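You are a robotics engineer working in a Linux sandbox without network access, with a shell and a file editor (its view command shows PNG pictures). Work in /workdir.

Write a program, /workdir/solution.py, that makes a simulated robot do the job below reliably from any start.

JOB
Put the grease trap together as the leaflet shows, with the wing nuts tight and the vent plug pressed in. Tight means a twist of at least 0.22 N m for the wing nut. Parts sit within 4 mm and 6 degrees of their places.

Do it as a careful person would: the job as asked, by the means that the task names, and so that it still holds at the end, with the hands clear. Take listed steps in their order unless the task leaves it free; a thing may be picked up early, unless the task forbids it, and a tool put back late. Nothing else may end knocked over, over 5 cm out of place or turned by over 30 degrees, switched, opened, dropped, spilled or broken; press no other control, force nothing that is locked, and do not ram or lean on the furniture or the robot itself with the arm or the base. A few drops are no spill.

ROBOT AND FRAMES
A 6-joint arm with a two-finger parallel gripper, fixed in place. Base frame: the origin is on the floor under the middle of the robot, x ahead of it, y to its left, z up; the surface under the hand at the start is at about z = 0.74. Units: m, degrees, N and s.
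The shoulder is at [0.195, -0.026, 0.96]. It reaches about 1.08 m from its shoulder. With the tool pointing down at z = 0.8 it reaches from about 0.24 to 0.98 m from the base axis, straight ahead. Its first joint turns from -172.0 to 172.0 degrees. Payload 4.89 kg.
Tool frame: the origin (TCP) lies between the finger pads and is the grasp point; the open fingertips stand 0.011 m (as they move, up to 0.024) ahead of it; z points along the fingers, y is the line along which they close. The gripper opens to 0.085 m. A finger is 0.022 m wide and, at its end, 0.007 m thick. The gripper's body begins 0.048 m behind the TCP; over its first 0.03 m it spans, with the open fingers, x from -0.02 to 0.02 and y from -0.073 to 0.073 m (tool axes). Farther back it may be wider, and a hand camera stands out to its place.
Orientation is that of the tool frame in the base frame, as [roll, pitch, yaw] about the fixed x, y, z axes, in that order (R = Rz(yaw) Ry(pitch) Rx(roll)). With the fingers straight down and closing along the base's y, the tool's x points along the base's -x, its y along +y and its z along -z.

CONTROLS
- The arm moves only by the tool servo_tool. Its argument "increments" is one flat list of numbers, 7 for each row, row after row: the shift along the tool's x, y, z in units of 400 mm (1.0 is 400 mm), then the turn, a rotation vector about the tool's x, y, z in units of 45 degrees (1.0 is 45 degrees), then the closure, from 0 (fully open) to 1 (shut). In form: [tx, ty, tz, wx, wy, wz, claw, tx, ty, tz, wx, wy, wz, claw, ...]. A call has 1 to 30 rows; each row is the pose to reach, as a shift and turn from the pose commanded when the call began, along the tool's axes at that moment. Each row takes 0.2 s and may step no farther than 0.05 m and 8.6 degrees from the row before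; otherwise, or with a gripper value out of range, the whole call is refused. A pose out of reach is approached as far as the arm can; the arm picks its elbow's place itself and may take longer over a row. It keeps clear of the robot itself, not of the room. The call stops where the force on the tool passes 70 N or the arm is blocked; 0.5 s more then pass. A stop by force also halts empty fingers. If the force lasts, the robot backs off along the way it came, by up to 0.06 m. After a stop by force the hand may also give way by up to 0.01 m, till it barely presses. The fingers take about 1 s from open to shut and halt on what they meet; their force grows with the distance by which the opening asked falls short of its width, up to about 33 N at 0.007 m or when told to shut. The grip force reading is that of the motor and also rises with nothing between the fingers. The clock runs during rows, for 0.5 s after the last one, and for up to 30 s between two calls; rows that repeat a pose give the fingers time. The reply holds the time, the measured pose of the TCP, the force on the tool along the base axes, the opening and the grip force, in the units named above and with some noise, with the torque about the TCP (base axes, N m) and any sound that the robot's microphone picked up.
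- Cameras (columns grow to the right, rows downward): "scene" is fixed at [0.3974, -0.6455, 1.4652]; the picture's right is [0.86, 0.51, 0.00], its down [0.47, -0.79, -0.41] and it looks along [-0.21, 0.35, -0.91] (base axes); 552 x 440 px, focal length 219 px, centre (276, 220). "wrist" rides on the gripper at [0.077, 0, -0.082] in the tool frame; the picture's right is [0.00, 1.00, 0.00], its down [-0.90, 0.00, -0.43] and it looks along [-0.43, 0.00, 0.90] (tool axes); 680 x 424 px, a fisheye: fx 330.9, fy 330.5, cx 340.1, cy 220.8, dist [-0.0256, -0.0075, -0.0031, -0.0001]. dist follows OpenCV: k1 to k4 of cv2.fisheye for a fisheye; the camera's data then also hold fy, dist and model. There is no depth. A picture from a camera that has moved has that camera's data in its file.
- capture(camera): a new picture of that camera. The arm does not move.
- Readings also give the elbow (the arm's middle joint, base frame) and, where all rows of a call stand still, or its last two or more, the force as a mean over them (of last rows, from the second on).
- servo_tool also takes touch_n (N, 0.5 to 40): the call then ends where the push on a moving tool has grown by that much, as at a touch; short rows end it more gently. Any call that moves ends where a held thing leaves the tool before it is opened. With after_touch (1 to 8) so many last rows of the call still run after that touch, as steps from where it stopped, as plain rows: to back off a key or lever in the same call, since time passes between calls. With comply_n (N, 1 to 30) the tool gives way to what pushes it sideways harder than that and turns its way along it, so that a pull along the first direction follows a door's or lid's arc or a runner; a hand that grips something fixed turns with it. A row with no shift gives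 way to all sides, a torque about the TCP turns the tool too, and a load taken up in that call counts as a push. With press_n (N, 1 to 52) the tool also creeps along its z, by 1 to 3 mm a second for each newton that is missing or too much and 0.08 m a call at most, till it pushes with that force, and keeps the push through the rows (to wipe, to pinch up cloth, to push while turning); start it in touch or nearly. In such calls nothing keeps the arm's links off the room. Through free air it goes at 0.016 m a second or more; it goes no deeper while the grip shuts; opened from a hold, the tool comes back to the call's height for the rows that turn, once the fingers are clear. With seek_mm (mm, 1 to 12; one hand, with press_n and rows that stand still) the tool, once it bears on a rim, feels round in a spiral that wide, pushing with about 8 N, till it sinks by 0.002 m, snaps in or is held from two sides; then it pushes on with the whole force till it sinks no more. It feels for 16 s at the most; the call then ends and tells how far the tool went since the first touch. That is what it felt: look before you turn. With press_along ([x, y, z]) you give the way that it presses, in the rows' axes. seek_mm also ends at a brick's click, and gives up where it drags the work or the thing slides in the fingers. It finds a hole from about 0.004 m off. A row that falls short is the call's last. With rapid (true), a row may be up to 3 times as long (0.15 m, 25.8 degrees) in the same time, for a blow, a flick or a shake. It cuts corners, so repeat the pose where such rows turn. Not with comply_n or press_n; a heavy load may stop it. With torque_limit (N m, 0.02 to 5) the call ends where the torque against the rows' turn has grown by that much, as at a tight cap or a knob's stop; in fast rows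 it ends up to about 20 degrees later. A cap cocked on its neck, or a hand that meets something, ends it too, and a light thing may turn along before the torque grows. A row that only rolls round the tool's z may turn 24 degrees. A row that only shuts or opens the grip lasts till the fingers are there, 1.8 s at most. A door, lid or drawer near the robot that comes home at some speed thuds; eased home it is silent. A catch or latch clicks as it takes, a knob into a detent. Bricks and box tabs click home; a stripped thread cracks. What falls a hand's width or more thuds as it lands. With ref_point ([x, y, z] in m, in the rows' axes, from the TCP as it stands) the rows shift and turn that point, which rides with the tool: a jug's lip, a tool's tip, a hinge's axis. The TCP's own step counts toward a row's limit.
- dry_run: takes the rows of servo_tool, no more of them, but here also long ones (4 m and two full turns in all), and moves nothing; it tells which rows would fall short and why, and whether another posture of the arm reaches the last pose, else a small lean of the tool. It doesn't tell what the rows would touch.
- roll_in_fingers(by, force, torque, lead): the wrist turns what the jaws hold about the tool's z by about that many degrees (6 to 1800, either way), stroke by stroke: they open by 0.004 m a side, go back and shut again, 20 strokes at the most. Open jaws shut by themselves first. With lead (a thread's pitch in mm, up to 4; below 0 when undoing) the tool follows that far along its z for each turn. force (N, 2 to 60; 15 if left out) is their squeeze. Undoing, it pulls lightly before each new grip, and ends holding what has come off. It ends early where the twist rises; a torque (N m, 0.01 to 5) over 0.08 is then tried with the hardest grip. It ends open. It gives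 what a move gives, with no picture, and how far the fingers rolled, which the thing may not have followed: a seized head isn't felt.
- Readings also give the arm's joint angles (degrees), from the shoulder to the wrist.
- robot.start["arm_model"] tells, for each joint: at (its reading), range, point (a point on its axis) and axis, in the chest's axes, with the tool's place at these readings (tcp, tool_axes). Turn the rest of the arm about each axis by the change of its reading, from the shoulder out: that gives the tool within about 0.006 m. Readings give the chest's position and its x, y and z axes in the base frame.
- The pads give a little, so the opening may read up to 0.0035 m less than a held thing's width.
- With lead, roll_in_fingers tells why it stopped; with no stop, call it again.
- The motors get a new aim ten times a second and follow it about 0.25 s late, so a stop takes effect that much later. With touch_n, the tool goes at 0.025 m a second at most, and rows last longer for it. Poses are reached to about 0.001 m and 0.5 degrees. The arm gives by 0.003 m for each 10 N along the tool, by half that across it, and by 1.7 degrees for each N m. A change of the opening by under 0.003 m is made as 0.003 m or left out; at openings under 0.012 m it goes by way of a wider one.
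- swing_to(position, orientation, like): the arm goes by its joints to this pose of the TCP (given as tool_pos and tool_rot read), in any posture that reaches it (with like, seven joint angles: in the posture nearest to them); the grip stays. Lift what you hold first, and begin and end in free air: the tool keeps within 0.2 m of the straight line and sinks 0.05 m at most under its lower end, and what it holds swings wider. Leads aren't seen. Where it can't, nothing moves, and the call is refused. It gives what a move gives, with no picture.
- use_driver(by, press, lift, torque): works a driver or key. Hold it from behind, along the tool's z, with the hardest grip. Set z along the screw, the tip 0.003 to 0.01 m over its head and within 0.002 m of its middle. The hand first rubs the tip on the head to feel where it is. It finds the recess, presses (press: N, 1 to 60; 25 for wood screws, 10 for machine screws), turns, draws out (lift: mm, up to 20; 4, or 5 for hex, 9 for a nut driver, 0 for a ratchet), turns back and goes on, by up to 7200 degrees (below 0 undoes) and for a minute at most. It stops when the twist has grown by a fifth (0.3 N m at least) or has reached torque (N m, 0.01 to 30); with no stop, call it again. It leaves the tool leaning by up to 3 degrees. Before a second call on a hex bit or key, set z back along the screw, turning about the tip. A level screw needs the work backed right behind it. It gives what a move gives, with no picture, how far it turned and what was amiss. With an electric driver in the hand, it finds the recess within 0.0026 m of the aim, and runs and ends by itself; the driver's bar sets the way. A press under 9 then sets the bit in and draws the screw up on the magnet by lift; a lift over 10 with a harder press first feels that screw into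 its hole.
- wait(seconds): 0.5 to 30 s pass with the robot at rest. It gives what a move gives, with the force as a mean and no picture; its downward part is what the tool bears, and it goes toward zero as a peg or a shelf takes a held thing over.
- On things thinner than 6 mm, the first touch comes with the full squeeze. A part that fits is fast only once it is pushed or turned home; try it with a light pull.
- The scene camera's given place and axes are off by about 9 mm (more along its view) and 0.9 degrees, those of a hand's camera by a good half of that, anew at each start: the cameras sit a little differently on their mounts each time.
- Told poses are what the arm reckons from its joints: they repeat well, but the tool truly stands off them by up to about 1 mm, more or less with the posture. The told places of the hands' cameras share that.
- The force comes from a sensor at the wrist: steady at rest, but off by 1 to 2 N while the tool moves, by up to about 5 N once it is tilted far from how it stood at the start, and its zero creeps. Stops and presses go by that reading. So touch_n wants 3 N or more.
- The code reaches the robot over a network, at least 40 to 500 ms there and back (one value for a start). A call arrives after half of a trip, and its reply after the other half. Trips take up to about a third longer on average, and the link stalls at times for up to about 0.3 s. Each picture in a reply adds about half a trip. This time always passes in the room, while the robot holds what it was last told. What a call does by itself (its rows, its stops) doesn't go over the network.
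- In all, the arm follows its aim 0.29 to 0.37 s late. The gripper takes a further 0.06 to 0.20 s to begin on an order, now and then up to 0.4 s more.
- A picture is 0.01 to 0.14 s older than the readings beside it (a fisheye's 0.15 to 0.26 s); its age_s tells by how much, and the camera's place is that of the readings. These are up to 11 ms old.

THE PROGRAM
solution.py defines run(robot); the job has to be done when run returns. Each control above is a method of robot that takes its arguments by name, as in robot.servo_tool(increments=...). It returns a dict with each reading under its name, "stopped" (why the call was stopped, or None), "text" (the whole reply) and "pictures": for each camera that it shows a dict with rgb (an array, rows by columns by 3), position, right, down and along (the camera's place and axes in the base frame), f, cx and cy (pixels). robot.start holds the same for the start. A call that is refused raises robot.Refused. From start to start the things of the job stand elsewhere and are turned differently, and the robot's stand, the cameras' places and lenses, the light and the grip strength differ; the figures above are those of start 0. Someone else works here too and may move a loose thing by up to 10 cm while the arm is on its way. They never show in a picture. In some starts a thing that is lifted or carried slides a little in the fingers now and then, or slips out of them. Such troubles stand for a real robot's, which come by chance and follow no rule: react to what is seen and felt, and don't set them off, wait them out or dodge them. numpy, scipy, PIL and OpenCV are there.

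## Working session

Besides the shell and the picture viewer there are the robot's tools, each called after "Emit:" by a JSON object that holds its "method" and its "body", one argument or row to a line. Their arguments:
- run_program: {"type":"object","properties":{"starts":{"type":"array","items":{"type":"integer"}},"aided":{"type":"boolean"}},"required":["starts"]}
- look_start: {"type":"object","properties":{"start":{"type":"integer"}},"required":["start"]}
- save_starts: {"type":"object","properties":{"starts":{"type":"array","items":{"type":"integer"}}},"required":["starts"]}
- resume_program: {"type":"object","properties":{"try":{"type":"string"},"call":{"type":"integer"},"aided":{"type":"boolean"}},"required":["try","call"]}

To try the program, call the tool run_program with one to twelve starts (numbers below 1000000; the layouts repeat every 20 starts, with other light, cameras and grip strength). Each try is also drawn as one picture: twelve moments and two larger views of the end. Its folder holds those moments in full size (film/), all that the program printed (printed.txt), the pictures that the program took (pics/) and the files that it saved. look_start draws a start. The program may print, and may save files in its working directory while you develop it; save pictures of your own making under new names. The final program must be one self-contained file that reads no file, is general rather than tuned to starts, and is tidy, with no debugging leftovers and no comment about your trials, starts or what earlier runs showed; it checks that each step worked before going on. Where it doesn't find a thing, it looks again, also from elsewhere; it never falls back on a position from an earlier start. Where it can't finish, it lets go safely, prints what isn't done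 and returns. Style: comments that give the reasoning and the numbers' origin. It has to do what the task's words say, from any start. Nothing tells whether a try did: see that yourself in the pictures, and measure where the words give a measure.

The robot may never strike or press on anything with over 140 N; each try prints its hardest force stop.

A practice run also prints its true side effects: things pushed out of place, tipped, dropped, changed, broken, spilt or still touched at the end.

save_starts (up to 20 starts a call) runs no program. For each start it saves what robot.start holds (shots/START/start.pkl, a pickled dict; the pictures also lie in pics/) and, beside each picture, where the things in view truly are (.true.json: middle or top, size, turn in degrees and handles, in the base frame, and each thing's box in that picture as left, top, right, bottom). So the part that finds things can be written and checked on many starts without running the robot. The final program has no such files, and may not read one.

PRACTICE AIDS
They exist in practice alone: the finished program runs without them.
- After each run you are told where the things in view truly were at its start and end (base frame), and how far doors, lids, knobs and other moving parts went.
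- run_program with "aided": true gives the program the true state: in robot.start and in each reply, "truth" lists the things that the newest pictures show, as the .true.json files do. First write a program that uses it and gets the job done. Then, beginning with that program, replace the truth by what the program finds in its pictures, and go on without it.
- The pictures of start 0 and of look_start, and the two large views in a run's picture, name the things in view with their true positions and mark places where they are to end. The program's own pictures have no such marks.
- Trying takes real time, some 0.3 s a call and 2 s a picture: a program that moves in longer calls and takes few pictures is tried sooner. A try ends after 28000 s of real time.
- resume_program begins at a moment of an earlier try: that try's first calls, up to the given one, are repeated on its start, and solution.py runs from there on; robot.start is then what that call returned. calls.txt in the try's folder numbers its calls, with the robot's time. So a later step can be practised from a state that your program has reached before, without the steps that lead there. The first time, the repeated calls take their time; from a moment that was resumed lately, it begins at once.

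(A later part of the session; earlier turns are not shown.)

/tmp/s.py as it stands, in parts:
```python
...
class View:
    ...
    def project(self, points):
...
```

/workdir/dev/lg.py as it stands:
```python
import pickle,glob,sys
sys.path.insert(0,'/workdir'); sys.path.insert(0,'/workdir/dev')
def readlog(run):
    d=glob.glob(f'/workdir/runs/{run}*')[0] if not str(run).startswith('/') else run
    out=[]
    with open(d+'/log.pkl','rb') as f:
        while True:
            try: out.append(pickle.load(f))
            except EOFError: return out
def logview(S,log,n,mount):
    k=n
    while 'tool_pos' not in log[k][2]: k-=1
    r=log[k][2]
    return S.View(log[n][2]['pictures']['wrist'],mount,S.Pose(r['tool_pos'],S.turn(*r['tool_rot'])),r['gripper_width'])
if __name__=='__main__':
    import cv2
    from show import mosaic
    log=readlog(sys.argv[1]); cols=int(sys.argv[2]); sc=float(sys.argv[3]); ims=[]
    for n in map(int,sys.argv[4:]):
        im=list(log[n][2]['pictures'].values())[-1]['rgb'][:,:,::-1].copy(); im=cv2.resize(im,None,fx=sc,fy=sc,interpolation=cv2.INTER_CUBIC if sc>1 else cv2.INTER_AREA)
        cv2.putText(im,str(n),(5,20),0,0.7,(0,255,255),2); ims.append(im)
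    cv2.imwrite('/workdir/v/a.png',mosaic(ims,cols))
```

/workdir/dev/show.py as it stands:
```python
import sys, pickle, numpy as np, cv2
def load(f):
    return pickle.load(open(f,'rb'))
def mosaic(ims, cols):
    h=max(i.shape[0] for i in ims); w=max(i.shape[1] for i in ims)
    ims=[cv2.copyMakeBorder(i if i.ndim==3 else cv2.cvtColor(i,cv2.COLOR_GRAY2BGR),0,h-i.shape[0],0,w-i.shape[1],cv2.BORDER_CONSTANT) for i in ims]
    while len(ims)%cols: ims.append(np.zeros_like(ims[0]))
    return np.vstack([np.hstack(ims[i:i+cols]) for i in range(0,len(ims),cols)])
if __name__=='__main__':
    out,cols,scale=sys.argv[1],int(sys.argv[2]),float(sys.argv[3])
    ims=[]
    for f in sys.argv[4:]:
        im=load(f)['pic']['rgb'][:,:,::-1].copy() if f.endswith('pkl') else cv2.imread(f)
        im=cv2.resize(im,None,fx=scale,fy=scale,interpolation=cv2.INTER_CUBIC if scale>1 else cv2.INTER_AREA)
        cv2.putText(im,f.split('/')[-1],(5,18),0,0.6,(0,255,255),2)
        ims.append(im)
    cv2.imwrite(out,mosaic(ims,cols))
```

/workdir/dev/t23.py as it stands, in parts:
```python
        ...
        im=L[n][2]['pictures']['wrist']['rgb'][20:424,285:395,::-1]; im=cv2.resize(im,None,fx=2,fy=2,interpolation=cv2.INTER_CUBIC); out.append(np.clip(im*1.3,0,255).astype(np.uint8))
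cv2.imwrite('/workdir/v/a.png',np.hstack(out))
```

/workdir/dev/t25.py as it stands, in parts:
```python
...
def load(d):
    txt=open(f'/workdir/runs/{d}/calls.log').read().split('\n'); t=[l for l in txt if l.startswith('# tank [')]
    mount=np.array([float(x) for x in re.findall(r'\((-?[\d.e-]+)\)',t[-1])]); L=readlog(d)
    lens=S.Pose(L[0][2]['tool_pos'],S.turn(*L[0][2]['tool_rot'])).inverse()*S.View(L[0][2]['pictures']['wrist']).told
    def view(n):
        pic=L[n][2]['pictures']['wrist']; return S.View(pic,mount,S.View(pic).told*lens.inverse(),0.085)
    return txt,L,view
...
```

Emit:
{"method": "run_program", "body": {
  "starts": [22,32,10,20,1,15],
  "aided": true
}}

```text
start 22: the program ran to its end; ended at 2033 s after 770 calls; force stops 0; side effects: none; picture: runs/013_start22/film.png
truly, at the start (base frame, m): grease trap tank middle [0.528, 0.494, 0.806], turned 51.0 degrees; blue baffle middle [0.842, 0.399, 0.791], turned 47.0 degrees; yellow baffle middle [0.76, 0.311, 0.791], turned 47.0 degrees; green baffle middle [0.801, 0.355, 0.791], turned 47.0 degrees; strainer basket middle [0.684, 0.266, 0.789], turned -43.0 degrees; skimming cup middle [0.761, 0.194, 0.776], turned -43.0 degrees; inlet pipe middle [0.919, 0.307, 0.771], turned -43.0 degrees; outlet pipe middle [0.862, 0.244, 0.786], turned -43.0 degrees; trap lid middle [0.316, 0.838, 0.771], turned -156.0 degrees; wing nut middle [0.359, 0.507, 0.751], turned 83.0 degrees; wing nut middle [0.368, 0.621, 0.754], turned -45.0 degrees; wing nut middle [0.411, 0.663, 0.754], turned -45.0 degrees; wing nut middle [0.453, 0.706, 0.754], turned -45.0 degrees; vent plug middle [0.495, 0.748, 0.758], turned -45.0 degrees
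truly, at the end (base frame, m): grease trap tank middle [0.528, 0.494, 0.806], turned 51.0 degrees; blue baffle middle [0.842, 0.399, 0.791], turned 47.0 degrees; yellow baffle middle [0.763, 0.313, 0.791], turned 47.0 degrees; green baffle middle [0.801, 0.355, 0.791], turned 47.0 degrees; skimming cup middle [0.814, 0.197, 0.77], turned -94.0 degrees; inlet pipe middle [0.59, 0.333, 0.767], turned -88.0 degrees; outlet pipe middle [0.729, 0.308, 0.76], turned -133.0 degrees; trap lid middle [0.529, 0.495, 0.871], turned 51.0 degrees; wing nut middle [0.359, 0.507, 0.751], turned 83.0 degrees; wing nut middle [0.368, 0.621, 0.754], turned -45.0 degrees; wing nut middle [0.674, 0.312, 0.751], turned 29.0 degrees; wing nut middle [0.453, 0.706, 0.754], turned -45.0 degrees; vent plug middle [0.495, 0.749, 0.766], turned 83.0 degrees; grease trap parts tray middle [0.354, 0.72, 0.748], turned -45.0 degrees; grease trap leaflet middle [0.847, 0.661, 0.873], turned -43.0 degrees

start 32: the program ran to its end; ended at 2041 s after 734 calls; force stops 0; side effects: none; picture: runs/013_start32/film.png
truly, at the start (base frame, m): grease trap tank middle [0.692, -0.055, 0.806], turned -170.0 degrees; blue baffle middle [0.81, -0.315, 0.791], turned 1.0 degrees; yellow baffle middle [0.69, -0.318, 0.791], turned 1.0 degrees; green baffle middle [0.75, -0.316, 0.791], turned 1.0 degrees; strainer basket middle [0.605, -0.295, 0.789], turned -89.0 degrees; skimming cup middle [0.607, -0.4, 0.776], turned -89.0 degrees; inlet pipe middle [0.798, -0.435, 0.771], turned -89.0 degrees; outlet pipe middle [0.713, -0.437, 0.786], turned -89.0 degrees; trap lid middle [0.783, 0.367, 0.771], turned 163.0 degrees; wing nut middle [0.611, 0.088, 0.751], turned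 87.0 degrees; wing nut middle [0.68, 0.188, 0.754], turned -91.0 degrees; wing nut middle [0.74, 0.187, 0.754], turned -91.0 degrees; wing nut middle [0.8, 0.185, 0.754], turned -91.0 degrees; vent plug middle [0.86, 0.184, 0.758], turned -91.0 degrees; grease trap parts tray middle [0.742, 0.267, 0.748], turned -91.0 degrees
truly, at the end (base frame, m): grease trap tank middle [0.691, -0.055, 0.806], turned -170.0 degrees; blue baffle middle [0.81, -0.315, 0.791], turned 1.0 degrees; yellow baffle middle [0.692, -0.318, 0.792], turned 1.0 degrees; green baffle middle [0.751, -0.317, 0.791], turned 1.0 degrees; skimming cup middle [0.659, -0.276, 0.77], turned -167.0 degrees; inlet pipe middle [0.616, -0.292, 0.761], turned 36.0 degrees; outlet pipe middle [0.592, -0.37, 0.76], turned -107.0 degrees; trap lid middle [0.692, -0.057, 0.871], turned -170.0 degrees; wing nut middle [0.611, 0.088, 0.751], turned 87.0 degrees; wing nut middle [0.579, -0.316, 0.754], turned -120.0 degrees; wing nut middle [0.557, -0.285, 0.754], turned 154.0 degrees; vent plug middle [0.866, 0.183, 0.766], turned 68.0 degrees; grease trap parts tray middle [0.747, 0.265, 0.748], turned -91.0 degrees; grease trap leaflet middle [1.053, -0.04, 0.873], turned -83.0 degrees

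start 10: the program ran to its end; ended at 1494 s after 520 calls; force stops 2, the hardest at 78 N; side effects: none; picture: runs/013_start10/film.png
truly, at the start (base frame, m): grease trap tank middle [0.557, 0.006, 0.806], turned 9.0 degrees; blue baffle middle [0.668, -0.232, 0.791], turned 8.0 degrees; yellow baffle middle [0.549, -0.247, 0.791], turned 8.0 degrees; green baffle middle [0.608, -0.24, 0.791], turned 8.0 degrees; strainer basket middle [0.461, -0.234, 0.789], turned -82.0 degrees; skimming cup middle [0.475, -0.338, 0.776], turned -82.0 degrees; inlet pipe middle [0.669, -0.352, 0.771], turned -82.0 degrees; outlet pipe middle [0.585, -0.364, 0.786], turned -82.0 degrees; trap lid middle [0.565, 0.389, 0.771], turned -9.0 degrees; wing nut middle [0.485, 0.188, 0.754], turned -160.0 degrees; wing nut middle [0.555, 0.234, 0.754], turned -89.0 degrees; wing nut middle [0.615, 0.236, 0.754], turned -89.0 degrees; wing nut middle [0.675, 0.237, 0.754], turned -89.0 degrees; vent plug middle [0.735, 0.239, 0.758], turned -89.0 degrees; grease trap leaflet middle [0.897, -0.055, 0.873], turned -94.0 degrees; grease trap parts tray middle [0.56, -0.291, 0.752], turned -82.0 degrees
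truly, at the end (base frame, m): grease trap tank middle [0.557, 0.006, 0.806], turned 9.0 degrees; blue baffle middle [0.668, -0.232, 0.791], turned 8.0 degrees; yellow baffle middle [0.552, -0.247, 0.791], turned 8.0 degrees; green baffle middle [0.608, -0.24, 0.791], turned 8.0 degrees; skimming cup middle [0.463, -0.236, 0.77], turned 114.0 degrees; inlet pipe middle [0.479, -0.19, 0.761], turned 84.0 degrees; outlet pipe middle [0.515, -0.241, 0.76], turned 169.0 degrees; trap lid middle [0.556, 0.007, 0.871], turned 9.0 degrees; wing nut middle [0.485, 0.188, 0.754], turned -160.0 degrees; wing nut middle [0.555, 0.234, 0.754], turned -89.0 degrees; wing nut middle [0.481, -0.291, 0.751], turned 97.0 degrees; wing nut middle [0.675, 0.237, 0.754], turned -89.0 degrees; vent plug middle [0.735, 0.24, 0.765], turned 19.0 degrees; grease trap parts tray middle [0.613, 0.316, 0.748], turned -89.0 degrees; grease trap leaflet middle [0.897, -0.055, 0.873], turned -94.0 degrees

start 20: the program ran to its end; ended at 1202 s after 396 calls; force stops 0; side effects: none; picture: runs/013_start20/film.png
truly, at the start (base frame, m): grease trap tank middle [0.356, -0.631, 0.806], turned -137.0 degrees; blue baffle middle [0.22, -0.901, 0.791], turned -51.0 degrees; yellow baffle middle [0.144, -0.808, 0.791], turned -51.0 degrees; green baffle middle [0.182, -0.854, 0.791], turned -51.0 degrees; strainer basket middle [0.109, -0.726, 0.789], turned -141.0 degrees; skimming cup middle [0.028, -0.793, 0.776], turned -141.0 degrees; inlet pipe middle [0.118, -0.965, 0.771], turned -141.0 degrees; outlet pipe middle [0.064, -0.9, 0.786], turned -141.0 degrees; trap lid middle [0.696, -0.358, 0.771], turned 12.0 degrees; wing nut middle [0.574, -0.522,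 0.754], turned -133.0 degrees; vent plug middle [0.618, -0.563, 0.758], turned -133.0 degrees; grease trap parts tray middle [0.112, -0.84, 0.752], turned -141.0 degrees
truly, at the end (base frame, m): grease trap tank middle [0.355, -0.631, 0.806], turned -137.0 degrees; trap lid middle [0.353, -0.63, 0.871], turned -137.0 degrees; wing nut middle [0.287, -0.76, 0.867], turned -25.0 degrees; wing nut middle [0.488, -0.571, 0.867], turned -22.0 degrees; wing nut middle [0.221, -0.69, 0.867], turned -25.0 degrees; wing nut middle [0.423, -0.501, 0.867], turned -17.0 degrees; vent plug middle [0.291, -0.688, 0.867], turned 149.0 degrees; grease trap parts tray middle [0.112, -0.84, 0.752], turned -141.0 degrees; grease trap leaflet middle [0.634, -0.806, 0.873], turned -136.0 degrees
The grease trap is put together.

start 1: the program ran to its end; ended at 1151 s after 418 calls; force stops 0; side effects: none; picture: runs/013_start1/film.png
truly, at the start (base frame, m): grease trap tank middle [0.389, -0.623, 0.806], turned 133.0 degrees; blue baffle middle [0.229, -0.854, 0.791], turned -38.0 degrees; yellow baffle middle [0.135, -0.781, 0.791], turned -38.0 degrees; green baffle middle [0.182, -0.818, 0.791], turned -38.0 degrees; strainer basket middle [0.083, -0.709, 0.789], turned -128.0 degrees; skimming cup middle [0.018, -0.792, 0.776], turned -128.0 degrees; inlet pipe middle [0.144, -0.94, 0.771], turned -128.0 degrees; outlet pipe middle [0.077, -0.888, 0.786], turned -128.0 degrees; trap lid middle [0.683, -0.343, 0.771], turned 164.0 degrees; wing nut middle [0.36, -0.448, 0.751], turned -37.0 degrees; wing nut middle [0.461, -0.419, 0.754], turned -136.0 degrees; wing nut middle [0.503, -0.462, 0.754], turned -136.0 degrees; wing nut middle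 [0.544, -0.506, 0.754], turned -136.0 degrees; vent plug middle [0.585, -0.549, 0.758], turned -137.0 degrees; grease trap parts tray middle [0.561, -0.407, 0.748], turned -136.0 degrees
truly, at the end (base frame, m): grease trap tank middle [0.389, -0.623, 0.806], turned 133.0 degrees; trap lid middle [0.388, -0.624, 0.871], turned 133.0 degrees; wing nut middle [0.448, -0.756, 0.867], turned -26.0 degrees; wing nut middle [0.329, -0.489, 0.867], turned -26.0 degrees; wing nut middle [0.518, -0.691, 0.867], turned -22.0 degrees; wing nut middle [0.259, -0.555, 0.867], turned -29.0 degrees; vent plug middle [0.33, -0.562, 0.867], turned -123.0 degrees; grease trap parts tray middle [0.561, -0.407, 0.748], turned -136.0 degrees; grease trap leaflet middle [0.607, -0.808, 0.873], turned -136.0 degrees; grease trap parts tray middle [0.111, -0.82, 0.752], turned -128.0 degrees
The grease trap is put together.

start 15: the program ran to its end; ended at 1223 s after 391 calls; force stops 0; side effects: none; picture: runs/013_start15/film.png
truly, at the start (base frame, m): grease trap tank middle [0.543, 0.062, 0.806], turned 5.0 degrees; blue baffle middle [0.689, -0.251, 0.791], turned 2.0 degrees; yellow baffle middle [0.569, -0.255, 0.791], turned 2.0 degrees; green baffle middle [0.629, -0.253, 0.791], turned 2.0 degrees; strainer basket middle [0.484, -0.232, 0.789], turned -88.0 degrees; skimming cup middle [0.487, -0.337, 0.776], turned -88.0 degrees; inlet pipe middle [0.678, -0.371, 0.771], turned -88.0 degrees; outlet pipe middle [0.593, -0.374, 0.786], turned -88.0 degrees; trap lid middle [0.674, 0.472, 0.771], turned -170.0 degrees; wing nut middle [0.503, 0.179, 0.751], turned -14.0 degrees; wing nut middle [0.554, 0.29, 0.754], turned -85.0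 degrees; wing nut middle [0.614, 0.295, 0.754], turned -85.0 degrees; wing nut middle [0.674, 0.3, 0.754], turned -85.0 degrees; vent plug middle [0.734, 0.305, 0.758], turned -85.0 degrees; grease trap parts tray middle [0.607, 0.375, 0.748], turned -85.0 degrees
truly, at the end (base frame, m): grease trap tank middle [0.542, 0.063, 0.806], turned 5.0 degrees; trap lid middle [0.543, 0.063, 0.871], turned 5.0 degrees; wing nut middle [0.401, 0.099, 0.867], turned 57.0 degrees; wing nut middle [0.676, 0.122, 0.867], turned -124.0 degrees; wing nut middle [0.409, 0.004, 0.867], turned -146.0 degrees; wing nut middle [0.684, 0.026, 0.867], turned -154.0 degrees; vent plug middle [0.628, 0.07, 0.867], turned -96.0 degrees; grease trap leaflet middle [0.894, -0.049, 0.873], turned -97.0 degrees; grease trap parts tray middle [0.607, 0.375, 0.748], turned -85.0 degrees
The grease trap is put together.
```

```bash
cd /workdir/runs; cat ../dev/cl.py; grep -n "^#" 013_start10/calls.log | grep -v "plan\|facing\|follow\|in hand" | cut -c1-260 | sed -n 14,110p
```

```text
import sys,re
# compact log: cl.py RUN first last [all]
L=open(f'/workdir/runs/{sys.argv[1]}/calls.log').read().split('\n'); n=0
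for l in L:
    if l[:1].isdigit(): n=int(l.split()[0])
    if not int(sys.argv[2])<=n<=int(sys.argv[3]): continue
    if 'capture' in l: continue
    if l[:1].isdigit() and len(sys.argv)<5 and not ('touch_n' in l or 'press_n' in l or 'stopped' in l): continue
    l=re.sub(r"stopped in row (\d+): ",r"@\1 ",l).replace("'press_along': ''","").replace("'","").replace(', ',' ').replace('; the commanded pose is now the measured one','')
    l=re.sub(r' t[\d.]+ ',' ',l); l=re.sub(r' g[\d.]+ j[-\d.]+','',l)
    print((f'{n}' if l[:1]=='#' else '')+l[:230])
32:# matches strainer basket [('[460.6 -232.9 833.5 | 0.00 0.00 7.49]', (0.87), 108), ('[491.6 -176.0 767.1 | 95.76 0.08 -172.58]', (0.47), 144), ('[419.2 -273.3 766.6 | 91.27 -0.02 7.64]', (0.51), 144)]
36:# near [460.6 -232.9 833.5 | 0.00 0.00 -82.51] [460.7 -232.7 833.3 | 0.00 0.00 -82.38] 0.91 216 0.97 108
37:#    truth-est [1. 0. 1.] yaw 0 tilt 0 est tilt 0
43:# gripped [0.0 -1.2 -0.2 | 0.00 -0.21 -0.00] 0.72
44:#    truth-est [1. 2. 1.] yaw 0 tilt 0 est tilt 0
49:# slide [0.0 0.1 0.1 | 0.00 -0.33 -0.00]
50:#    truth-est [ 0. -0.  1.] yaw 0 tilt 0 est tilt 0
57:# down 0 [0.5 -0.6 0.1 | -0.10 -0.25 -0.13]
61:# feel strainer basket 0.4
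65:# matches skimming cup [('[474.9 -337.2 808.3 | 0.00 0.00 0.00]', (0.98), 152)]
69:# near [474.9 -337.2 808.3 | 0.00 0.00 -60.00] [475.0 -337.0 808.4 | 0.00 0.00 -60.00] 0.96 307 0.96 155
70:#    truth-est [ 1. -0.  0.]  tilt 0 est tilt 0
81:# LAID skimming cup [436.8 -241.4 783.6 | 0.10 74.90 -159.81]
86:# matches skimming cup [('[426.9 -244.0 773.5 | 85.12 -0.00 -69.79]', (0.51), 114)]
91:# matches skimming cup []
96:# matches skimming cup [('[428.2 -242.6 773.8 | 80.24 0.17 -69.40]', (0.87), 233)]
100:# matches skimming cup [('[430.8 -242.1 771.3 | 82.50 0.09 -69.62]', (0.76), 110)]
103:# matches skimming cup []
107:# matches skimming cup [('[429.6 -242.1 772.1 | 82.94 0.07 -69.69]', (0.72), 110)]
110:# matches skimming cup []
114:# matches skimming cup [('[431.5 -241.7 770.5 | 82.81 0.07 -69.68]', (0.85), 109)]
117:# matches skimming cup []
121:# matches skimming cup [('[431.0 -241.9 771.4 | 82.10 0.10 -69.65]', (0.83), 109)]
124:# matches skimming cup []
125:# TROUBLE the skimming cup couldn't be made out from near by
130:# matches skimming cup [('[430.3 -242.0 771.8 | 82.35 0.09 -69.63]', (0.79), 110)]
133:# matches skimming cup []
137:# matches skimming cup [('[432.4 -241.4 770.6 | 86.01 0.03 -69.93]', (0.48), 110), ('[429.0 -242.8 773.1 | 83.30 0.06 -69.79]', (0.65), 111)]
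140:# matches skimming cup []
144:# matches skimming cup [('[431.7 -241.9 770.4 | 82.80 0.07 -69.71]', (0.88), 109)]
147:# matches skimming cup []
151:# matches skimming cup [('[430.7 -242.2 771.7 | 82.21 0.10 -69.48]', (0.79), 109)]
154:# matches skimming cup []
158:# matches skimming cup [('[429.0 -242.9 772.8 | 82.44 0.09 -69.52]', (0.7), 109)]
161:# matches skimming cup []
162:# TROUBLE the skimming cup couldn't be made out from near by
167:# matches skimming cup [('[431.3 -242.0 770.7 | 82.47 0.09 -69.44]', (0.84), 109)]
170:# matches skimming cup []
174:# matches skimming cup [('[433.7 -240.9 770.8 | 85.93 0.03 -69.94]', (0.41), 110), ('[429.4 -242.6 772.6 | 82.65 0.08 -69.70]', (0.69), 109)]
177:# matches skimming cup []
181:# matches skimming cup [('[431.9 -241.7 770.4 | 82.60 0.08 -69.73]', (0.86), 109)]
184:# matches skimming cup []
188:# matches skimming cup [('[431.0 -242.1 771.0 | 82.24 0.10 -69.49]', (0.83), 109)]
191:# matches skimming cup []
195:# matches skimming cup [('[433.5 -241.1 770.9 | 86.03 0.03 -69.96]', (0.42), 110), ('[430.4 -242.3 771.7 | 82.70 0.08 -69.65]', (0.81), 109)]
198:# matches skimming cup []
199:# TROUBLE the skimming cup couldn't be made out from near by
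204:# matches skimming cup [('[432.6 -241.3 770.5 | 86.37 0.04 -70.10]', (0.43), 111), ('[429.6 -242.6 772.3 | 82.76 0.08 -69.61]', (0.71), 111)]
207:# matches skimming cup []
211:# matches skimming cup [('[431.9 -241.7 770.5 | 82.49 0.09 -69.50]', (0.91), 109)]
214:# matches skimming cup []
218:# matches skimming cup [('[430.2 -242.4 772.1 | 82.17 0.10 -69.45]', (0.72), 109)]
221:# matches skimming cup []
225:# matches skimming cup [('[431.9 -241.8 770.9 | 85.98 0.03 -70.00]', (0.5), 111), ('[428.9 -243.1 773.1 | 82.84 0.07 -69.62]', (0.69), 110)]
228:# matches skimming cup []
232:# matches skimming cup [('[431.5 -241.8 770.9 | 82.39 0.09 -69.76]', (0.82), 109)]
235:# matches skimming cup []
236:# TROUBLE the skimming cup couldn't be made out from near by
241:# matches skimming cup [('[431.2 -241.9 770.9 | 82.21 0.10 -69.48]', (0.85), 109)]
244:# matches skimming cup []
248:# matches skimming cup [('[430.2 -242.4 772.0 | 82.44 0.09 -69.58]', (0.75), 109)]
251:# matches skimming cup []
255:# matches skimming cup [('[432.2 -241.5 770.7 | 86.44 0.05 -70.04]', (0.5), 111), ('[428.6 -243.0 773.3 | 83.25 0.06 -69.81]', (0.65), 111)]
258:# matches skimming cup []
262:# matches skimming cup [('[430.8 -241.9 771.5 | 81.83 0.11 -69.53]', (0.81), 109)]
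265:# matches skimming cup []
269:# matches skimming cup [('[433.1 -241.3 770.8 | 86.00 0.03 -69.94]', (0.41), 110), ('[429.9 -242.6 772.5 | 82.37 0.09 -69.56]', (0.72), 110)]
272:# matches skimming cup []
273:# TROUBLE the skimming cup couldn't be made out from near by
275:# TROUBLE!! the skimming cup couldn't be made out from near by
280:# matches outlet pipe [('[584.0 -363.2 827.9 | 0.00 0.00 0.00]', (0.98), 64)]
284:# near [584.0 -363.2 827.9 | 0.00 0.00 -45.00] [584.2 -362.9 827.1 | 0.00 0.00 -45.00] 0.92 128 0.88 64
285:#    truth-est [ 1. -0.  1.]  tilt 0 est tilt 0
296:# LAID outlet pipe [430.6 -243.7 778.9 | 0.10 74.90 -159.81]
300:# matches outlet pipe [('[424.0 -232.8 760.3 | 83.32 -0.08 -76.58]', (0.46), 161), ('[504.2 -287.6 762.5 | 87.63 -0.04 -10.61]', (0.57), 162)]
305:# matches outlet pipe [('[648.3 26.5 828.2 | 0.00 0.00 0.00]', (0.45), 64)]
310:# matches outlet pipe [('[533.7 -0.1 828.8 | 0.00 0.00 0.00]', (0.53), 64), ('[504.2 -280.6 756.8 | 89.68 0.11 -10.91]', (0.88), 329), ('[805.3 -219.0 764.3 | 89.77 0.07 -3.54]', (0.55), 328), ('[497.8 -221.4 764.8 | 80.05 0.00 89.71]', (0.41), 322)]
314:# matches outlet pipe [('[511.1 -279.0 751.3 | 90.58 0.08 -9.61]', (0.66), 166), ('[381.6 -197.6 763.6 | 86.48 0.01 -80.96]', (0.43), 164), ('[621.4 -302.2 757.9 | 86.17 -0.00 0.63]', (0.47), 166)]
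317:# matches outlet pipe []
321:# matches outlet pipe [('[507.1 -279.6 758.5 | 86.07 0.00 -11.71]', (0.74), 160)]
324:# matches outlet pipe []
328:# matches outlet pipe [('[505.7 -281.1 761.4 | 85.48 -0.02 -11.80]', (0.86), 160)]
331:# matches outlet pipe []
335:# matches outlet pipe [('[506.0 -280.6 760.6 | 85.74 -0.01 -11.77]', (0.82), 160)]
338:# matches outlet pipe []
339:# TROUBLE the outlet pipe couldn't be made out from near by
344:# matches outlet pipe [('[507.0 -276.6 760.6 | 81.77 -0.22 -13.38]', (0.72), 159)]
347:# matches outlet pipe [('[501.2 -299.6 766.2 | 86.75 -0.02 -11.06]', (0.41), 324)]
351:# matches outlet pipe [('[506.9 -277.1 760.7 | 82.05 -0.20 -13.22]', (0.7), 159)]
354:# matches outlet pipe []
358:# matches outlet pipe [('[506.2 -280.8 760.8 | 85.58 -0.02 -11.77]', (0.8), 161), ('[624.7 -282.2 756.1 | 89.89 -0.28 14.06]', (0.41), 164)]
361:# matches outlet pipe []
365:# matches outlet pipe [('[519.0 -277.8 750.6 | 87.04 -0.02 -5.77]', (0.4), 164), ('[380.6 -196.6 760.7 | 89.29 0.09 -82.19]', (0.47), 167)]
370:# matches outlet pipe [('[648.3 25.9 828.0 | 0.00 0.00 0.00]', (0.47), 64), ('[619.2 58.1 828.0 | 0.00 0.00 0.00]', (0.42), 64), ('[471.4 179.3 754.1 | 83.59 0.04 1.80]', (0.41), 327)]
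375:# matches outlet pipe [('[503.9 -280.7 757.1 | 90.01 0.12 -10.97]', (0.9), 329), ('[528.0 -170.5 770.2 | 87.62 -0.03 -172.69]', (0.46), 324), ('[804.6 -219.1 764.6 | 89.40 0.07 -3.82]', (0.57), 328)]
379:# matches outlet pipe [('[511.6 -279.1 750.5 | 91.05 0.08 -9.34]', (0.61), 166), ('[380.9 -197.3 762.4 | 88.20 0.05 -81.67]', (0.44), 165), ('[619.9 -302.5 759.0 | 86.51 -0.00 0.88]', (0.51), 166)]
382:# matches outlet pipe []
```

```bash
cd /workdir/runs; for r in 013_start10 013_start22 013_start32; do echo == $r; awk '/^[0-9]/{n=$1} /^#/{print n, $0} /passed|70 N|blocked/{print}' $r/calls.log | grep -v "plan\|facing\|follow\|in hand" | awk '/LAID (wing|vent)/{p=1} p' | cut -c1-200 | head -50; done; grep -n "stopped" 013_start10/calls.log | grep -v TOUCH | cut -c1-300
```

```text
== 013_start10
366 # LAID wing nut [614.3 239.7 753.1 | 74.90 0.15 -169.95]
368 # matches wing nut [('[675.8 239.5 753.1 | 0.00 0.00 89.35]', (0.77), 74), ('[554.0 236.8 753.2 | 0.00 0.00 92.84]', (0.74), 73), ('[613.4 249.4 748.0 | 117.93 0.02 -168.87]', (0.64), 58)]
370 # matches wing nut [('[614.2 246.8 750.1 | 120.26 -0.12 -162.47]', (0.55), 117)]
372 # matches wing nut [('[554.0 233.8 753.5 | 0.00 0.00 91.23]', (0.8), 71), ('[675.6 237.4 753.3 | 0.00 0.00 94.15]', (0.78), 73), ('[613.5 244.4 747.5 | 89.08 -0.02 -169.06]', (0.92), 60), ('[613.9
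374 # matches wing nut [('[614.0 245.0 748.4 | 89.64 0.00 -166.56]', (0.6), 121), ('[614.3 246.1 749.0 | 117.05 -0.00 -163.51]', (0.57), 121)]
374 # aside cost 60.5 [614.0 245.0 748.4 | 89.64 0.00 -166.56] [612.8 250.2 767.8 | 180.00 20.00 103.44] [0.0 0.0 0.0 | 180.00 -60.00 30.00] tilt after 10
374 #    truth-est [ 0.  5. -0.] yaw -2 tilt 140 est tilt 90
380 t1022.6 r30  p[0.4458, -0.2421, 0.8099] [-175.4, -62.0, 25.4] F[-1.5, 2.5, 8.8] M-0.25 w0.0359 g27.6 j54.5 stops so far: 2, the hardest at 78 N | stopped in row 30: the force on the tool passed it
380 # TROUBLE!! the arm was stopped: stopped in row 30: the force on the tool passed its limit at 78 N (the readings are from after the stop); the commanded pose is now the measured one
# TROUBLE!! the arm was stopped: stopped in row 30: the force on the tool passed its limit at 78 N (the readings are from after the stop); the commanded pose is now the measured one
384 # matches wing nut [('[445.5 -213.2 754.0 | 0.00 0.00 13.96]', (0.46), 74), ('[482.9 -289.8 747.9 | 91.36 0.04 97.13]', (0.87), 61), ('[482.9 -289.7 748.0 | 114.13 0.09 96.59]', (0.74), 58), ('[45
386 # matches wing nut [('[481.4 -289.8 750.9 | 93.21 0.10 96.78]', (0.85), 121), ('[481.5 -289.9 750.2 | 113.10 0.11 96.28]', (0.78), 117)]
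386 # aside cost 133.6 [481.4 -289.8 750.9 | 93.21 0.10 96.78] [484.1 -289.5 769.0 | 180.00 -10.00 -173.22] [0.0 0.0 0.0 | 180.00 -10.00 30.00] tilt after 93
386 #    truth-est [-1.  0. -0.] yaw 0 tilt 90 est tilt 93
389 # TROUBLE!! the fingers met something on the way down to the wing nut
392 # matches wing nut [('[447.8 -212.5 754.7 | 0.00 0.00 11.28]', (0.5), 74), ('[467.4 -207.4 754.1 | 0.00 0.00 11.59]', (0.41), 73), ('[482.3 -289.6 748.1 | 91.31 0.05 96.01]', (0.82), 62), ('[482.5
394 # matches wing nut [('[475.7 -286.2 754.4 | 0.00 0.00 54.15]', (0.4), 154), ('[481.3 -289.8 750.4 | 89.76 -0.01 96.64]', (0.79), 123), ('[481.5 -289.8 750.1 | 113.44 0.12 96.98]', (0.73), 118)]
394 # aside cost 133.0 [481.3 -289.8 750.4 | 89.76 -0.01 96.64] [484.0 -289.4 768.8 | 180.00 10.00 6.64] [0.0 0.0 0.0 | 180.00 -60.00 30.00] tilt after 20
394 #    truth-est [-1.  1.  0.] yaw 0 tilt 90 est tilt 90
397 # TROUBLE!! the fingers met something on the way down to the wing nut
400 # matches vent plug [('[734.3 240.0 768.2 | 0.00 0.00 0.00]', (1.0), 96), ('[741.7 241.6 756.2 | 84.30 0.20 122.09]', (0.45), 103)]
402 # near [734.3 240.0 768.2 | 0.00 0.00 15.00] [734.5 239.8 768.1 | 0.00 0.00 15.00] 0.96 192 0.92 96
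402 #    truth-est [ 0. -1.  2.]  tilt 0 est tilt 0
412 # LAID vent plug [732.3 252.1 759.2 | 61.69 56.69 165.94]
414 # matches vent plug [('[734.7 243.0 770.2 | 0.00 0.00 0.00]', (0.94), 96)]
416 # near [734.7 243.0 770.2 | 0.00 0.00 15.00] [734.2 244.4 773.5 | 0.00 0.00 15.00] 0.62 192 0.3 96
416 #    truth-est [-0. -4.  3.]  tilt 58 est tilt 0
418 # matches vent plug [('[734.5 243.0 769.9 | 0.00 0.00 0.00]', (0.94), 96)]
420 # near [734.5 243.0 769.9 | 0.00 0.00 15.00] [734.1 244.5 773.2 | 0.00 0.00 15.00] 0.59 192 0.3 96
420 #    truth-est [-0. -5.  4.]  tilt 58 est tilt 0
422 # matches vent plug [('[734.6 243.0 769.9 | 0.00 0.00 0.00]', (0.96), 96)]
424 # near [734.6 243.0 769.9 | 0.00 0.00 15.00] [734.2 244.6 773.3 | 0.00 0.00 15.00] 0.64 192 0.34 96
424 #    truth-est [-0. -5.  4.]  tilt 58 est tilt 0
426 # matches vent plug [('[734.8 242.9 770.1 | 0.00 0.00 0.00]', (0.96), 96)]
428 # near [734.8 242.9 770.1 | 0.00 0.00 15.00] [734.4 244.4 773.2 | 0.00 0.00 15.00] 0.66 192 0.33 96
428 #    truth-est [-1. -4.  4.]  tilt 58 est tilt 0
430 # matches vent plug [('[734.6 242.8 769.9 | 0.00 0.00 0.00]', (0.97), 96)]
432 # near [734.6 242.8 769.9 | 0.00 0.00 15.00] [734.2 244.2 773.1 | 0.00 0.00 15.00] 0.63 192 0.27 96
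432 #    truth-est [-0. -4.  4.]  tilt 58 est tilt 0
432 # TROUBLE the vent plug couldn't be made out from near by
435 # matches vent plug [('[734.7 242.8 770.1 | 0.00 0.00 0.00]', (0.94), 96)]
437 # near [734.7 242.8 770.1 | 0.00 0.00 15.00] [734.1 244.3 773.2 | 0.00 0.00 15.00] 0.61 192 0.26 96
437 #    truth-est [-0. -4.  4.]  tilt 58 est tilt 0
439 # matches vent plug [('[734.8 242.6 769.9 | 0.00 0.00 0.00]', (0.94), 96), ('[725.2 239.8 754.6 | 86.45 -0.15 -85.51]', (0.44), 105)]
441 # near [734.8 242.6 769.9 | 0.00 0.00 15.00] [734.4 243.9 772.9 | 0.00 0.00 15.00] 0.59 192 0.25 96
441 #    truth-est [-0. -4.  4.]  tilt 58 est tilt 0
443 # matches vent plug [('[734.8 242.7 770.1 | 0.00 0.00 0.00]', (0.99), 96), ('[742.2 234.6 754.8 | 92.28 0.05 51.19]', (0.42), 102)]
445 # near [734.8 242.7 770.1 | 0.00 0.00 15.00] [734.3 244.2 773.2 | 0.00 0.00 15.00] 0.62 192 0.27 96
445 #    truth-est [-0. -4.  4.]  tilt 58 est tilt 0
447 # matches vent plug [('[734.5 242.8 769.9 | 0.00 0.00 0.00]', (0.96), 96)]
== 013_start22
662 # LAID vent plug [483.3 753.6 759.2 | 61.71 56.90 -134.09]
664 # matches vent plug [('[492.8 750.8 769.3 | 0.00 0.00 0.00]', (0.48), 96), ('[479.7 759.1 753.4 | 82.71 -0.55 -110.72]', (0.78), 105), ('[489.8 755.2 753.5 | 91.90 0.11 68.86]', (0.57), 102)]
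666 # matches vent plug [('[492.4 751.7 768.9 | 0.00 0.00 0.00]', (0.49), 192)]
668 # matches vent plug [('[492.2 750.0 770.3 | 0.00 0.00 0.00]', (0.82), 90), ('[490.9 749.3 753.3 | 89.25 0.06 -115.05]', (0.57), 99)]
670 # near [492.2 750.0 770.3 | 0.00 0.00 45.00] [490.8 751.0 773.1 | 0.00 0.00 45.00] 0.66 182 0.54 92
670 #    truth-est [ 1. -4.  5.]  tilt 68 est tilt 0
672 # matches vent plug [('[492.9 751.3 768.9 | 0.00 0.00 0.00]', (0.5), 96), ('[479.8 758.9 753.4 | 82.51 -0.44 -108.93]', (0.7), 105), ('[489.9 755.2 753.8 | 91.81 0.11 68.27]', (0.56), 102)]
674 # matches vent plug [('[492.6 751.9 768.6 | 0.00 0.00 0.00]', (0.43), 192), ('[499.6 760.0 758.0 | 89.60 0.02 133.90]', (0.45), 211)]
676 # matches vent plug [('[492.4 750.1 770.4 | 0.00 0.00 0.00]', (0.83), 90), ('[498.1 755.2 757.0 | 84.07 0.42 158.56]', (0.48), 104), ('[494.1 742.4 752.3 | 89.50 0.00 -58.59]', (0.4), 104)]
678 # near [492.4 750.1 770.4 | 0.00 0.00 45.00] [491.1 751.0 772.5 | 0.00 0.00 45.00] 0.67 186 0.49 96
678 #    truth-est [ 1. -4.  6.]  tilt 68 est tilt 0
680 # matches vent plug [('[492.9 751.0 769.0 | 0.00 0.00 0.00]', (0.52), 96), ('[480.0 758.9 753.3 | 82.23 -0.56 -110.36]', (0.75), 105), ('[489.8 755.0 753.5 | 91.54 -0.17 66.08]', (0.54), 101)]
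682 # matches vent plug [('[492.6 752.0 768.1 | 0.00 0.00 0.00]', (0.49), 192), ('[482.3 757.8 758.0 | 84.38 -0.04 -113.65]', (0.45), 208)]
682 # TROUBLE the vent plug couldn't be made out from near by
685 # matches vent plug [('[492.5 749.8 770.3 | 0.00 0.00 0.00]', (0.78), 90), ('[501.2 752.6 755.3 | 92.92 0.09 136.27]', (0.43), 105), ('[494.3 741.5 755.4 | 92.25 0.07 -9.21]', (0.43), 105)]
687 # near [492.5 749.8 770.3 | 0.00 0.00 45.00] [490.9 750.8 773.2 | 0.00 0.00 45.00] 0.68 183 0.53 92
687 #    truth-est [ 2. -4.  5.]  tilt 68 est tilt 0
689 # matches vent plug [('[493.2 750.5 769.4 | 0.00 0.00 0.00]', (0.5), 96), ('[480.2 759.0 753.4 | 82.86 -0.55 -110.98]', (0.76), 105), ('[490.0 755.0 753.6 | 91.33 -0.02 66.51]', (0.54), 101)]
691 # matches vent plug [('[491.9 751.9 769.8 | 0.00 0.00 0.00]', (0.46), 192), ('[499.4 760.2 758.0 | 88.85 0.05 133.93]', (0.42), 211)]
693 # matches vent plug [('[492.3 749.9 770.3 | 0.00 0.00 0.00]', (0.82), 89), ('[491.5 749.2 753.3 | 89.51 0.02 -119.17]', (0.46), 99)]
695 # near [492.3 749.9 770.3 | 0.00 0.00 45.00] [490.8 750.9 773.0 | 0.00 0.00 45.00] 0.7 183 0.55 92
695 #    truth-est [ 2. -4.  5.]  tilt 68 est tilt 0
697 # matches vent plug [('[492.9 750.5 769.0 | 0.00 0.00 0.00]', (0.51), 96), ('[480.1 759.0 753.3 | 83.17 -0.58 -111.87]', (0.75), 105), ('[489.8 755.1 753.3 | 91.53 0.09 68.25]', (0.53), 102)]
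699 # matches vent plug [('[492.5 751.4 769.2 | 0.00 0.00 0.00]', (0.53), 192)]
701 # matches vent plug [('[492.1 749.6 770.5 | 0.00 0.00 0.00]', (0.84), 90), ('[491.4 748.6 753.0 | 89.38 0.04 -116.05]', (0.49), 99)]
703 # near [492.1 749.6 770.5 | 0.00 0.00 45.00] [490.7 750.7 773.3 | 0.00 0.00 45.00] 0.66 182 0.53 92
703 #    truth-est [ 2. -4.  5.]  tilt 68 est tilt 0
703 # TROUBLE the vent plug couldn't be made out from near by
706 # matches vent plug [('[492.9 750.6 769.3 | 0.00 0.00 0.00]', (0.44), 96), ('[480.2 759.0 753.4 | 83.31 -0.53 -111.17]', (0.71), 105), ('[489.8 755.2 753.2 | 91.75 0.11 68.33]', (0.57), 102)]
708 # matches vent plug [('[492.5 751.5 769.1 | 0.00 0.00 0.00]', (0.49), 192), ('[499.2 759.2 758.1 | 90.29 -0.01 134.34]', (0.44), 210)]
710 # matches vent plug [('[492.2 749.7 770.3 | 0.00 0.00 0.00]', (0.83), 90)]
712 # near [492.2 749.7 770.3 | 0.00 0.00 45.00] [490.7 750.9 773.2 | 0.00 0.00 45.00] 0.69 183 0.51 92
712 #    truth-est [ 2. -4.  5.]  tilt 68 est tilt 0
714 # matches vent plug [('[493.2 750.9 769.2 | 0.00 0.00 0.00]', (0.5), 96), ('[480.0 758.8 753.1 | 83.24 -0.46 -109.86]', (0.71), 105), ('[489.6 755.0 753.8 | 91.55 -0.16 65.43]', (0.56), 101)]
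716 # matches vent plug [('[492.6 751.8 768.7 | 0.00 0.00 0.00]', (0.45), 192), ('[499.9 760.1 757.4 | 88.06 0.09 134.08]', (0.42), 210)]
718 # matches vent plug [('[492.4 750.1 770.5 | 0.00 0.00 0.00]', (0.84), 90)]
720 # near [492.4 750.1 770.5 | 0.00 0.00 45.00] [490.8 751.1 773.2 | 0.00 0.00 45.00] 0.66 186 0.46 96
720 #    truth-est [ 2. -4.  5.]  tilt 68 est tilt 0
722 # matches vent plug [('[492.9 750.3 769.3 | 0.00 0.00 0.00]', (0.45), 96), ('[479.9 758.8 753.3 | 83.87 -0.42 -110.03]', (0.74), 105), ('[489.6 755.0 753.4 | 91.82 0.12 67.57]', (0.54), 102)]
724 # matches vent plug [('[491.8 751.6 770.3 | 0.00 0.00 0.00]', (0.42), 192), ('[499.6 760.3 757.8 | 87.87 0.09 133.84]', (0.4), 211)]
724 # TROUBLE the vent plug couldn't be made out from near by
727 # matches vent plug [('[491.9 750.2 770.6 | 0.00 0.00 0.00]', (0.79), 90)]
729 # near [491.9 750.2 770.6 | 0.00 0.00 45.00] [490.8 751.0 772.8 | 0.00 0.00 45.00] 0.65 186 0.53 96
729 #    truth-est [ 2. -4.  5.]  tilt 68 est tilt 0
731 # matches vent plug [('[492.9 751.0 769.0 | 0.00 0.00 0.00]', (0.51), 96), ('[479.9 759.0 753.7 | 82.23 -0.55 -110.28]', (0.74), 105), ('[489.4 755.2 753.6 | 91.53 -0.16 65.36]', (0.54), 101)]
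733 # matches vent plug [('[492.5 751.7 769.1 | 0.00 0.00 0.00]', (0.44), 192), ('[499.1 758.7 758.5 | 90.90 -0.05 135.38]', (0.42), 209), ('[490.8 754.8 755.2 | 92.67 0.12 70.10]', (0.4), 207)]
735 # matches vent plug [('[492.1 749.9 770.6 | 0.00 0.00 0.00]', (0.83), 90), ('[493.4 741.4 754.9 | 93.15 -0.12 -22.47]', (0.41), 105)]
737 # near [492.1 749.9 770.6 | 0.00 0.00 45.00] [491.0 750.8 773.1 | 0.00 0.00 45.00] 0.68 186 0.52 96
737 #    truth-est [ 2. -4.  5.]  tilt 68 est tilt 0
739 # matches vent plug [('[493.1 751.1 768.9 | 0.00 0.00 0.00]', (0.5), 96), ('[480.0 758.8 753.1 | 83.07 -0.48 -110.12]', (0.79), 105), ('[490.0 755.0 753.2 | 91.71 0.10 68.28]', (0.55), 102)]
== 013_start32
518 # LAID wing nut [740.8 188.8 752.8 | 77.31 -0.91 168.99]
520 # matches wing nut [('[679.3 183.8 753.4 | 0.00 0.00 87.53]', (0.81), 72), ('[800.7 181.2 753.3 | 0.00 0.00 90.76]', (0.81), 73), ('[745.6 178.9 753.4 | 0.00 0.00 126.44]', (0.42), 74), ('[750.0 1
522 # matches wing nut [('[749.9 184.1 746.1 | 89.69 0.00 -179.67]', (0.6), 122), ('[749.9 185.2 747.4 | 118.19 0.07 179.53]', (0.56), 120)]
524 # matches wing nut [('[679.0 183.8 753.4 | 0.00 0.00 87.39]', (0.83), 72), ('[800.3 180.8 753.4 | 0.00 0.00 89.93]', (0.78), 72), ('[749.8 184.1 747.0 | 89.29 -0.02 -176.35]', (0.78), 60), ('[796.
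526 # matches wing nut [('[749.7 184.0 746.8 | 89.83 0.01 -176.92]', (0.63), 121), ('[749.7 184.4 747.9 | 114.76 -0.05 -176.55]', (0.51), 122)]
526 # aside cost 64.7 [749.7 184.0 746.8 | 89.83 0.01 -176.92] [749.7 184.0 763.7 | 180.00 0.00 -86.92] [0.0 0.0 0.0 | 180.00 0.00 -60.00] tilt after 90
526 #    truth-est [-1.  4.  1.] yaw -5 tilt 89 est tilt 90
538 # matches wing nut [('[608.3 -312.9 748.7 | 89.22 -0.03 -171.19]', (0.46), 59), ('[683.2 -257.2 748.1 | 90.19 -0.01 -59.72]', (0.49), 59), ('[608.8 -314.6 748.5 | 116.93 -0.00 -179.56]', (0.5), 60
540 # matches wing nut [('[610.7 87.5 753.1 | 0.00 0.00 91.08]', (0.74), 74), ('[681.9 184.0 752.1 | 0.00 0.00 90.05]', (0.76), 70), ('[802.4 181.4 753.4 | 0.00 0.00 90.18]', (0.85), 72), ('[807.1 181
542 # near [681.9 184.0 752.1 | 0.00 0.00 90.05] [680.4 184.5 755.3 | 0.00 0.00 89.15] 0.71 143 0.65 72
542 #    truth-est [ 2.  0. -1.] yaw -0 tilt 0 est tilt 0
546 # gripped [0.0 0.7 -0.2 | 0.00 0.00 0.00] 0.69
546 #    truth-est [ 1. -0.  0.] yaw 0 tilt 1 est tilt 2
549 # slide [-0.0 -0.0 -0.1 | 0.00 0.00 0.00]
549 #    truth-est [ 1. -1. -1.] yaw 0 tilt 1 est tilt 2
556 # down 0 [0.7 -0.6 8.7 | -0.30 -0.08 0.09]
557 # sought [2.6 -0.2 0.5 | -0.20 -0.08 0.09]
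558 # NUT ON
560 # matches wing nut [('[807.5 182.5 752.2 | 0.00 0.00 90.70]', (0.71), 70), ('[809.4 184.4 748.8 | 90.08 0.01 75.31]', (0.41), 61), ('[809.8 182.3 748.1 | 120.63 -0.02 93.58]', (0.64), 58)]
562 # near [807.5 182.5 752.2 | 0.00 0.00 90.70] [806.1 182.9 755.1 | 0.00 0.00 89.31] 0.66 143 0.77 73
562 #    truth-est [ 1.  0. -1.] yaw -0 tilt 0 est tilt 0
572 # LAID wing nut [804.5 185.6 753.1 | 75.10 0.06 -149.93]
575 # matches wing nut [('[800.1 189.3 747.9 | 89.20 -0.03 -156.89]', (0.77), 60), ('[800.3 188.9 747.0 | 117.54 0.02 -155.58]', (0.71), 63)]
577 # matches wing nut [('[801.3 189.2 748.6 | 88.96 -0.01 -153.69]', (0.46), 122), ('[800.9 190.9 751.1 | 118.07 -0.00 -152.07]', (0.58), 122)]
579 # matches wing nut [('[801.5 189.1 747.6 | 88.86 0.01 -151.72]', (0.86), 59), ('[800.9 189.0 747.5 | 116.60 -0.01 -155.13]', (0.7), 61)]
581 # matches wing nut [('[801.9 189.5 748.2 | 89.71 0.01 -150.16]', (0.6), 120), ('[801.4 190.6 750.1 | 118.58 -0.03 -150.10]', (0.6), 120)]
583 # matches wing nut [('[801.6 188.9 747.5 | 88.89 -0.01 -153.14]', (0.88), 60), ('[801.5 188.9 747.4 | 117.09 0.00 -152.70]', (0.69), 62)]
585 # matches wing nut [('[801.5 190.0 749.4 | 88.93 0.01 -151.13]', (0.64), 121), ('[801.2 191.1 751.0 | 118.82 -0.04 -149.72]', (0.63), 121)]
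585 # aside cost 66.0 [801.5 190.0 749.4 | 88.93 0.01 -151.13] [801.5 190.0 766.0 | 180.00 0.00 -61.13] [0.0 0.0 0.0 | 180.00 0.00 -60.00] tilt after 89
585 #    truth-est [-0.  4.  2.] yaw -3 tilt 141 est tilt 89
597 # matches wing nut [('[579.2 -318.1 753.0 | 0.00 0.00 62.48]', (0.8), 74), ('[555.9 -289.1 752.7 | 0.00 0.00 164.52]', (0.75), 71), ('[646.8 -261.8 748.0 | 89.65 0.02 141.73]', (0.5), 60), ('[712.
599 # matches wing nut [('[579.2 -317.1 754.6 | 0.00 0.00 60.79]', (0.81), 154)]
599 # aside cost 76.1 [579.2 -317.1 754.6 | 0.00 0.00 60.79] [576.8 -318.5 770.2 | 180.00 10.00 -149.21] [0.0 0.0 0.0 | 180.00 0.00 120.00] tilt after 10
599 #    truth-est [ 1.  1. -0.] yaw -1 tilt 0 est tilt 0
602 # TROUBLE!! the fingers met something on the way down to the wing nut
605 # matches wing nut [('[557.0 -287.1 753.8 | 0.00 0.00 159.38]', (0.92), 75), ('[580.2 -318.0 752.2 | 0.00 0.00 60.86]', (0.66), 70), ('[702.6 -299.5 747.9 | 89.58 -0.03 -73.25]', (0.51), 57), ('[5
607 # matches wing nut [('[579.1 -316.9 754.9 | 0.00 0.00 60.87]', (0.83), 149), ('[582.6 -319.2 745.8 | 120.24 -0.08 60.16]', (0.44), 117)]
607 # aside cost 76.2 [579.1 -316.9 754.9 | 0.00 0.00 60.87] [576.7 -318.3 770.6 | -180.00 10.00 -149.13] [0.0 0.0 0.0 | 180.00 0.00 120.00] tilt after 10
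607 #    truth-est [ 1.  0. -0.] yaw -1 tilt 0 est tilt 0
610 # TROUBLE!! the fingers met something on the way down to the wing nut
613 # matches vent plug [('[864.6 182.3 768.3 | 0.00 0.00 0.00]', (1.0), 96), ('[856.6 177.7 754.3 | 94.75 -0.04 -79.62]', (0.43), 105)]
615 # near [864.6 182.3 768.3 | 0.00 0.00 0.00] [864.8 182.2 768.4 | 0.00 0.00 0.00] 0.99 192 0.97 96
615 #    truth-est [0. 1. 2.]  tilt 0 est tilt 0
625 # LAID vent plug [852.9 186.4 759.2 | -0.93 75.10 159.22]
628 # matches vent plug [('[861.5 182.0 768.5 | 0.00 0.00 0.00]', (0.71), 96), ('[870.4 185.1 756.6 | 87.57 -0.04 127.07]', (0.5), 103)]
630 # near [861.5 182.0 768.5 | 0.00 0.00 0.00] [862.0 183.9 774.2 | 0.00 0.00 0.00] 0.49 192 0.39 96
630 #    truth-est [ 4. -1.  4.]  tilt 70 est tilt 0
632 # matches vent plug [('[861.4 181.8 768.3 | 0.00 0.00 0.00]', (0.74), 96), ('[869.4 185.3 756.1 | 87.72 0.10 133.70]', (0.5), 103)]
634 # near [861.4 181.8 768.3 | 0.00 0.00 0.00] [861.7 184.0 774.2 | 0.00 0.00 0.00] 0.56 192 0.39 96
634 #    truth-est [ 4. -1.  4.]  tilt 70 est tilt 0
541:327 t867.7 r16  p[0.4361, -0.2405, 0.8162] [-178.0, -48.1, 18.6] F[-1.44, 10.02, 67.63] M-0.18 w0.034 g27.6 j79.3 stops so far: 1, the hardest at 73 N | stopped in row 16: the force on the tool passed its limit at 73 N (the readings are from after the stop); the commanded pose is now the measure
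542:# TROUBLE!! the arm was stopped: stopped in row 16: the force on the tool passed its limit at 73 N (the readings are from after the stop); the commanded pose is now the measured one
627:380 t1022.6 r30  p[0.4458, -0.2421, 0.8099] [-175.4, -62.0, 25.4] F[-1.5, 2.5, 8.8] M-0.25 w0.0359 g27.6 j54.5 stops so far: 2, the hardest at 78 N | stopped in row 30: the force on the tool passed its limit at 78 N (the readings are from after the stop); the commanded pose is now the measured o
628:# TROUBLE!! the arm was stopped: stopped in row 30: the force on the tool passed its limit at 78 N (the readings are from after the stop); the commanded pose is now the measured one
```

```bash
cd /workdir/dev; cat > t26.py <<'EOF'
import sys,cv2,numpy as np
from t25 import *
from show import mosaic
# t26.py name half RUN:n ...  crops round the truth of the named part nearest the picture's aim
name,half=sys.argv[1],int(sys.argv[2]); ims=[]; cache={}
for a in sys.argv[3:]:
    d,n=a.split(':'); n=int(n)
    if d not in cache: cache={d:load(d)}
    txt,L,view=cache[d]; v=view(n)
    ts=[t for t in L[n][2]['truth'] if name in t['name']]
    t=max(ts,key=lambda t:t['tilt']); c=v.project(np.array(t['centre'])).astype(int)
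    im=cv2.copyMakeBorder(v.picture['rgb'][:,:,::-1],half,half,half,half,0)[c[1]:c[1]+2*half,c[0]:c[0]+2*half]
    im=cv2.resize(im,(280,280),interpolation=cv2.INTER_CUBIC); cv2.putText(im,f"{n} t{t['tilt']}",(5,20),0,0.6,(0,255,255),1); ims.append(im)
cv2.imwrite('/workdir/v/a.png',mosaic(ims,4))
EOF
python3 t26.py 'wing' 35 013_start10:372 013_start10:374 013_start10:384 013_start10:386 013_start32:524 013_start32:526 013_start32:583 013_start32:585; cp ../v/a.png ../v/b.png; python3 t26.py plug 45 013_start10:414 013_start10:416 013_start22:664 013_start22:666 013_start22:670 013_start32:628 013_start32:630 013_start32:615; python3 -c "
import cv2,numpy as np
cv2.imwrite('/workdir/v/a.png',np.vstack([cv2.imread('/workdir/v/b.png'),cv2.imread('/workdir/v/a.png')]))"
```

```text
(no output)
```

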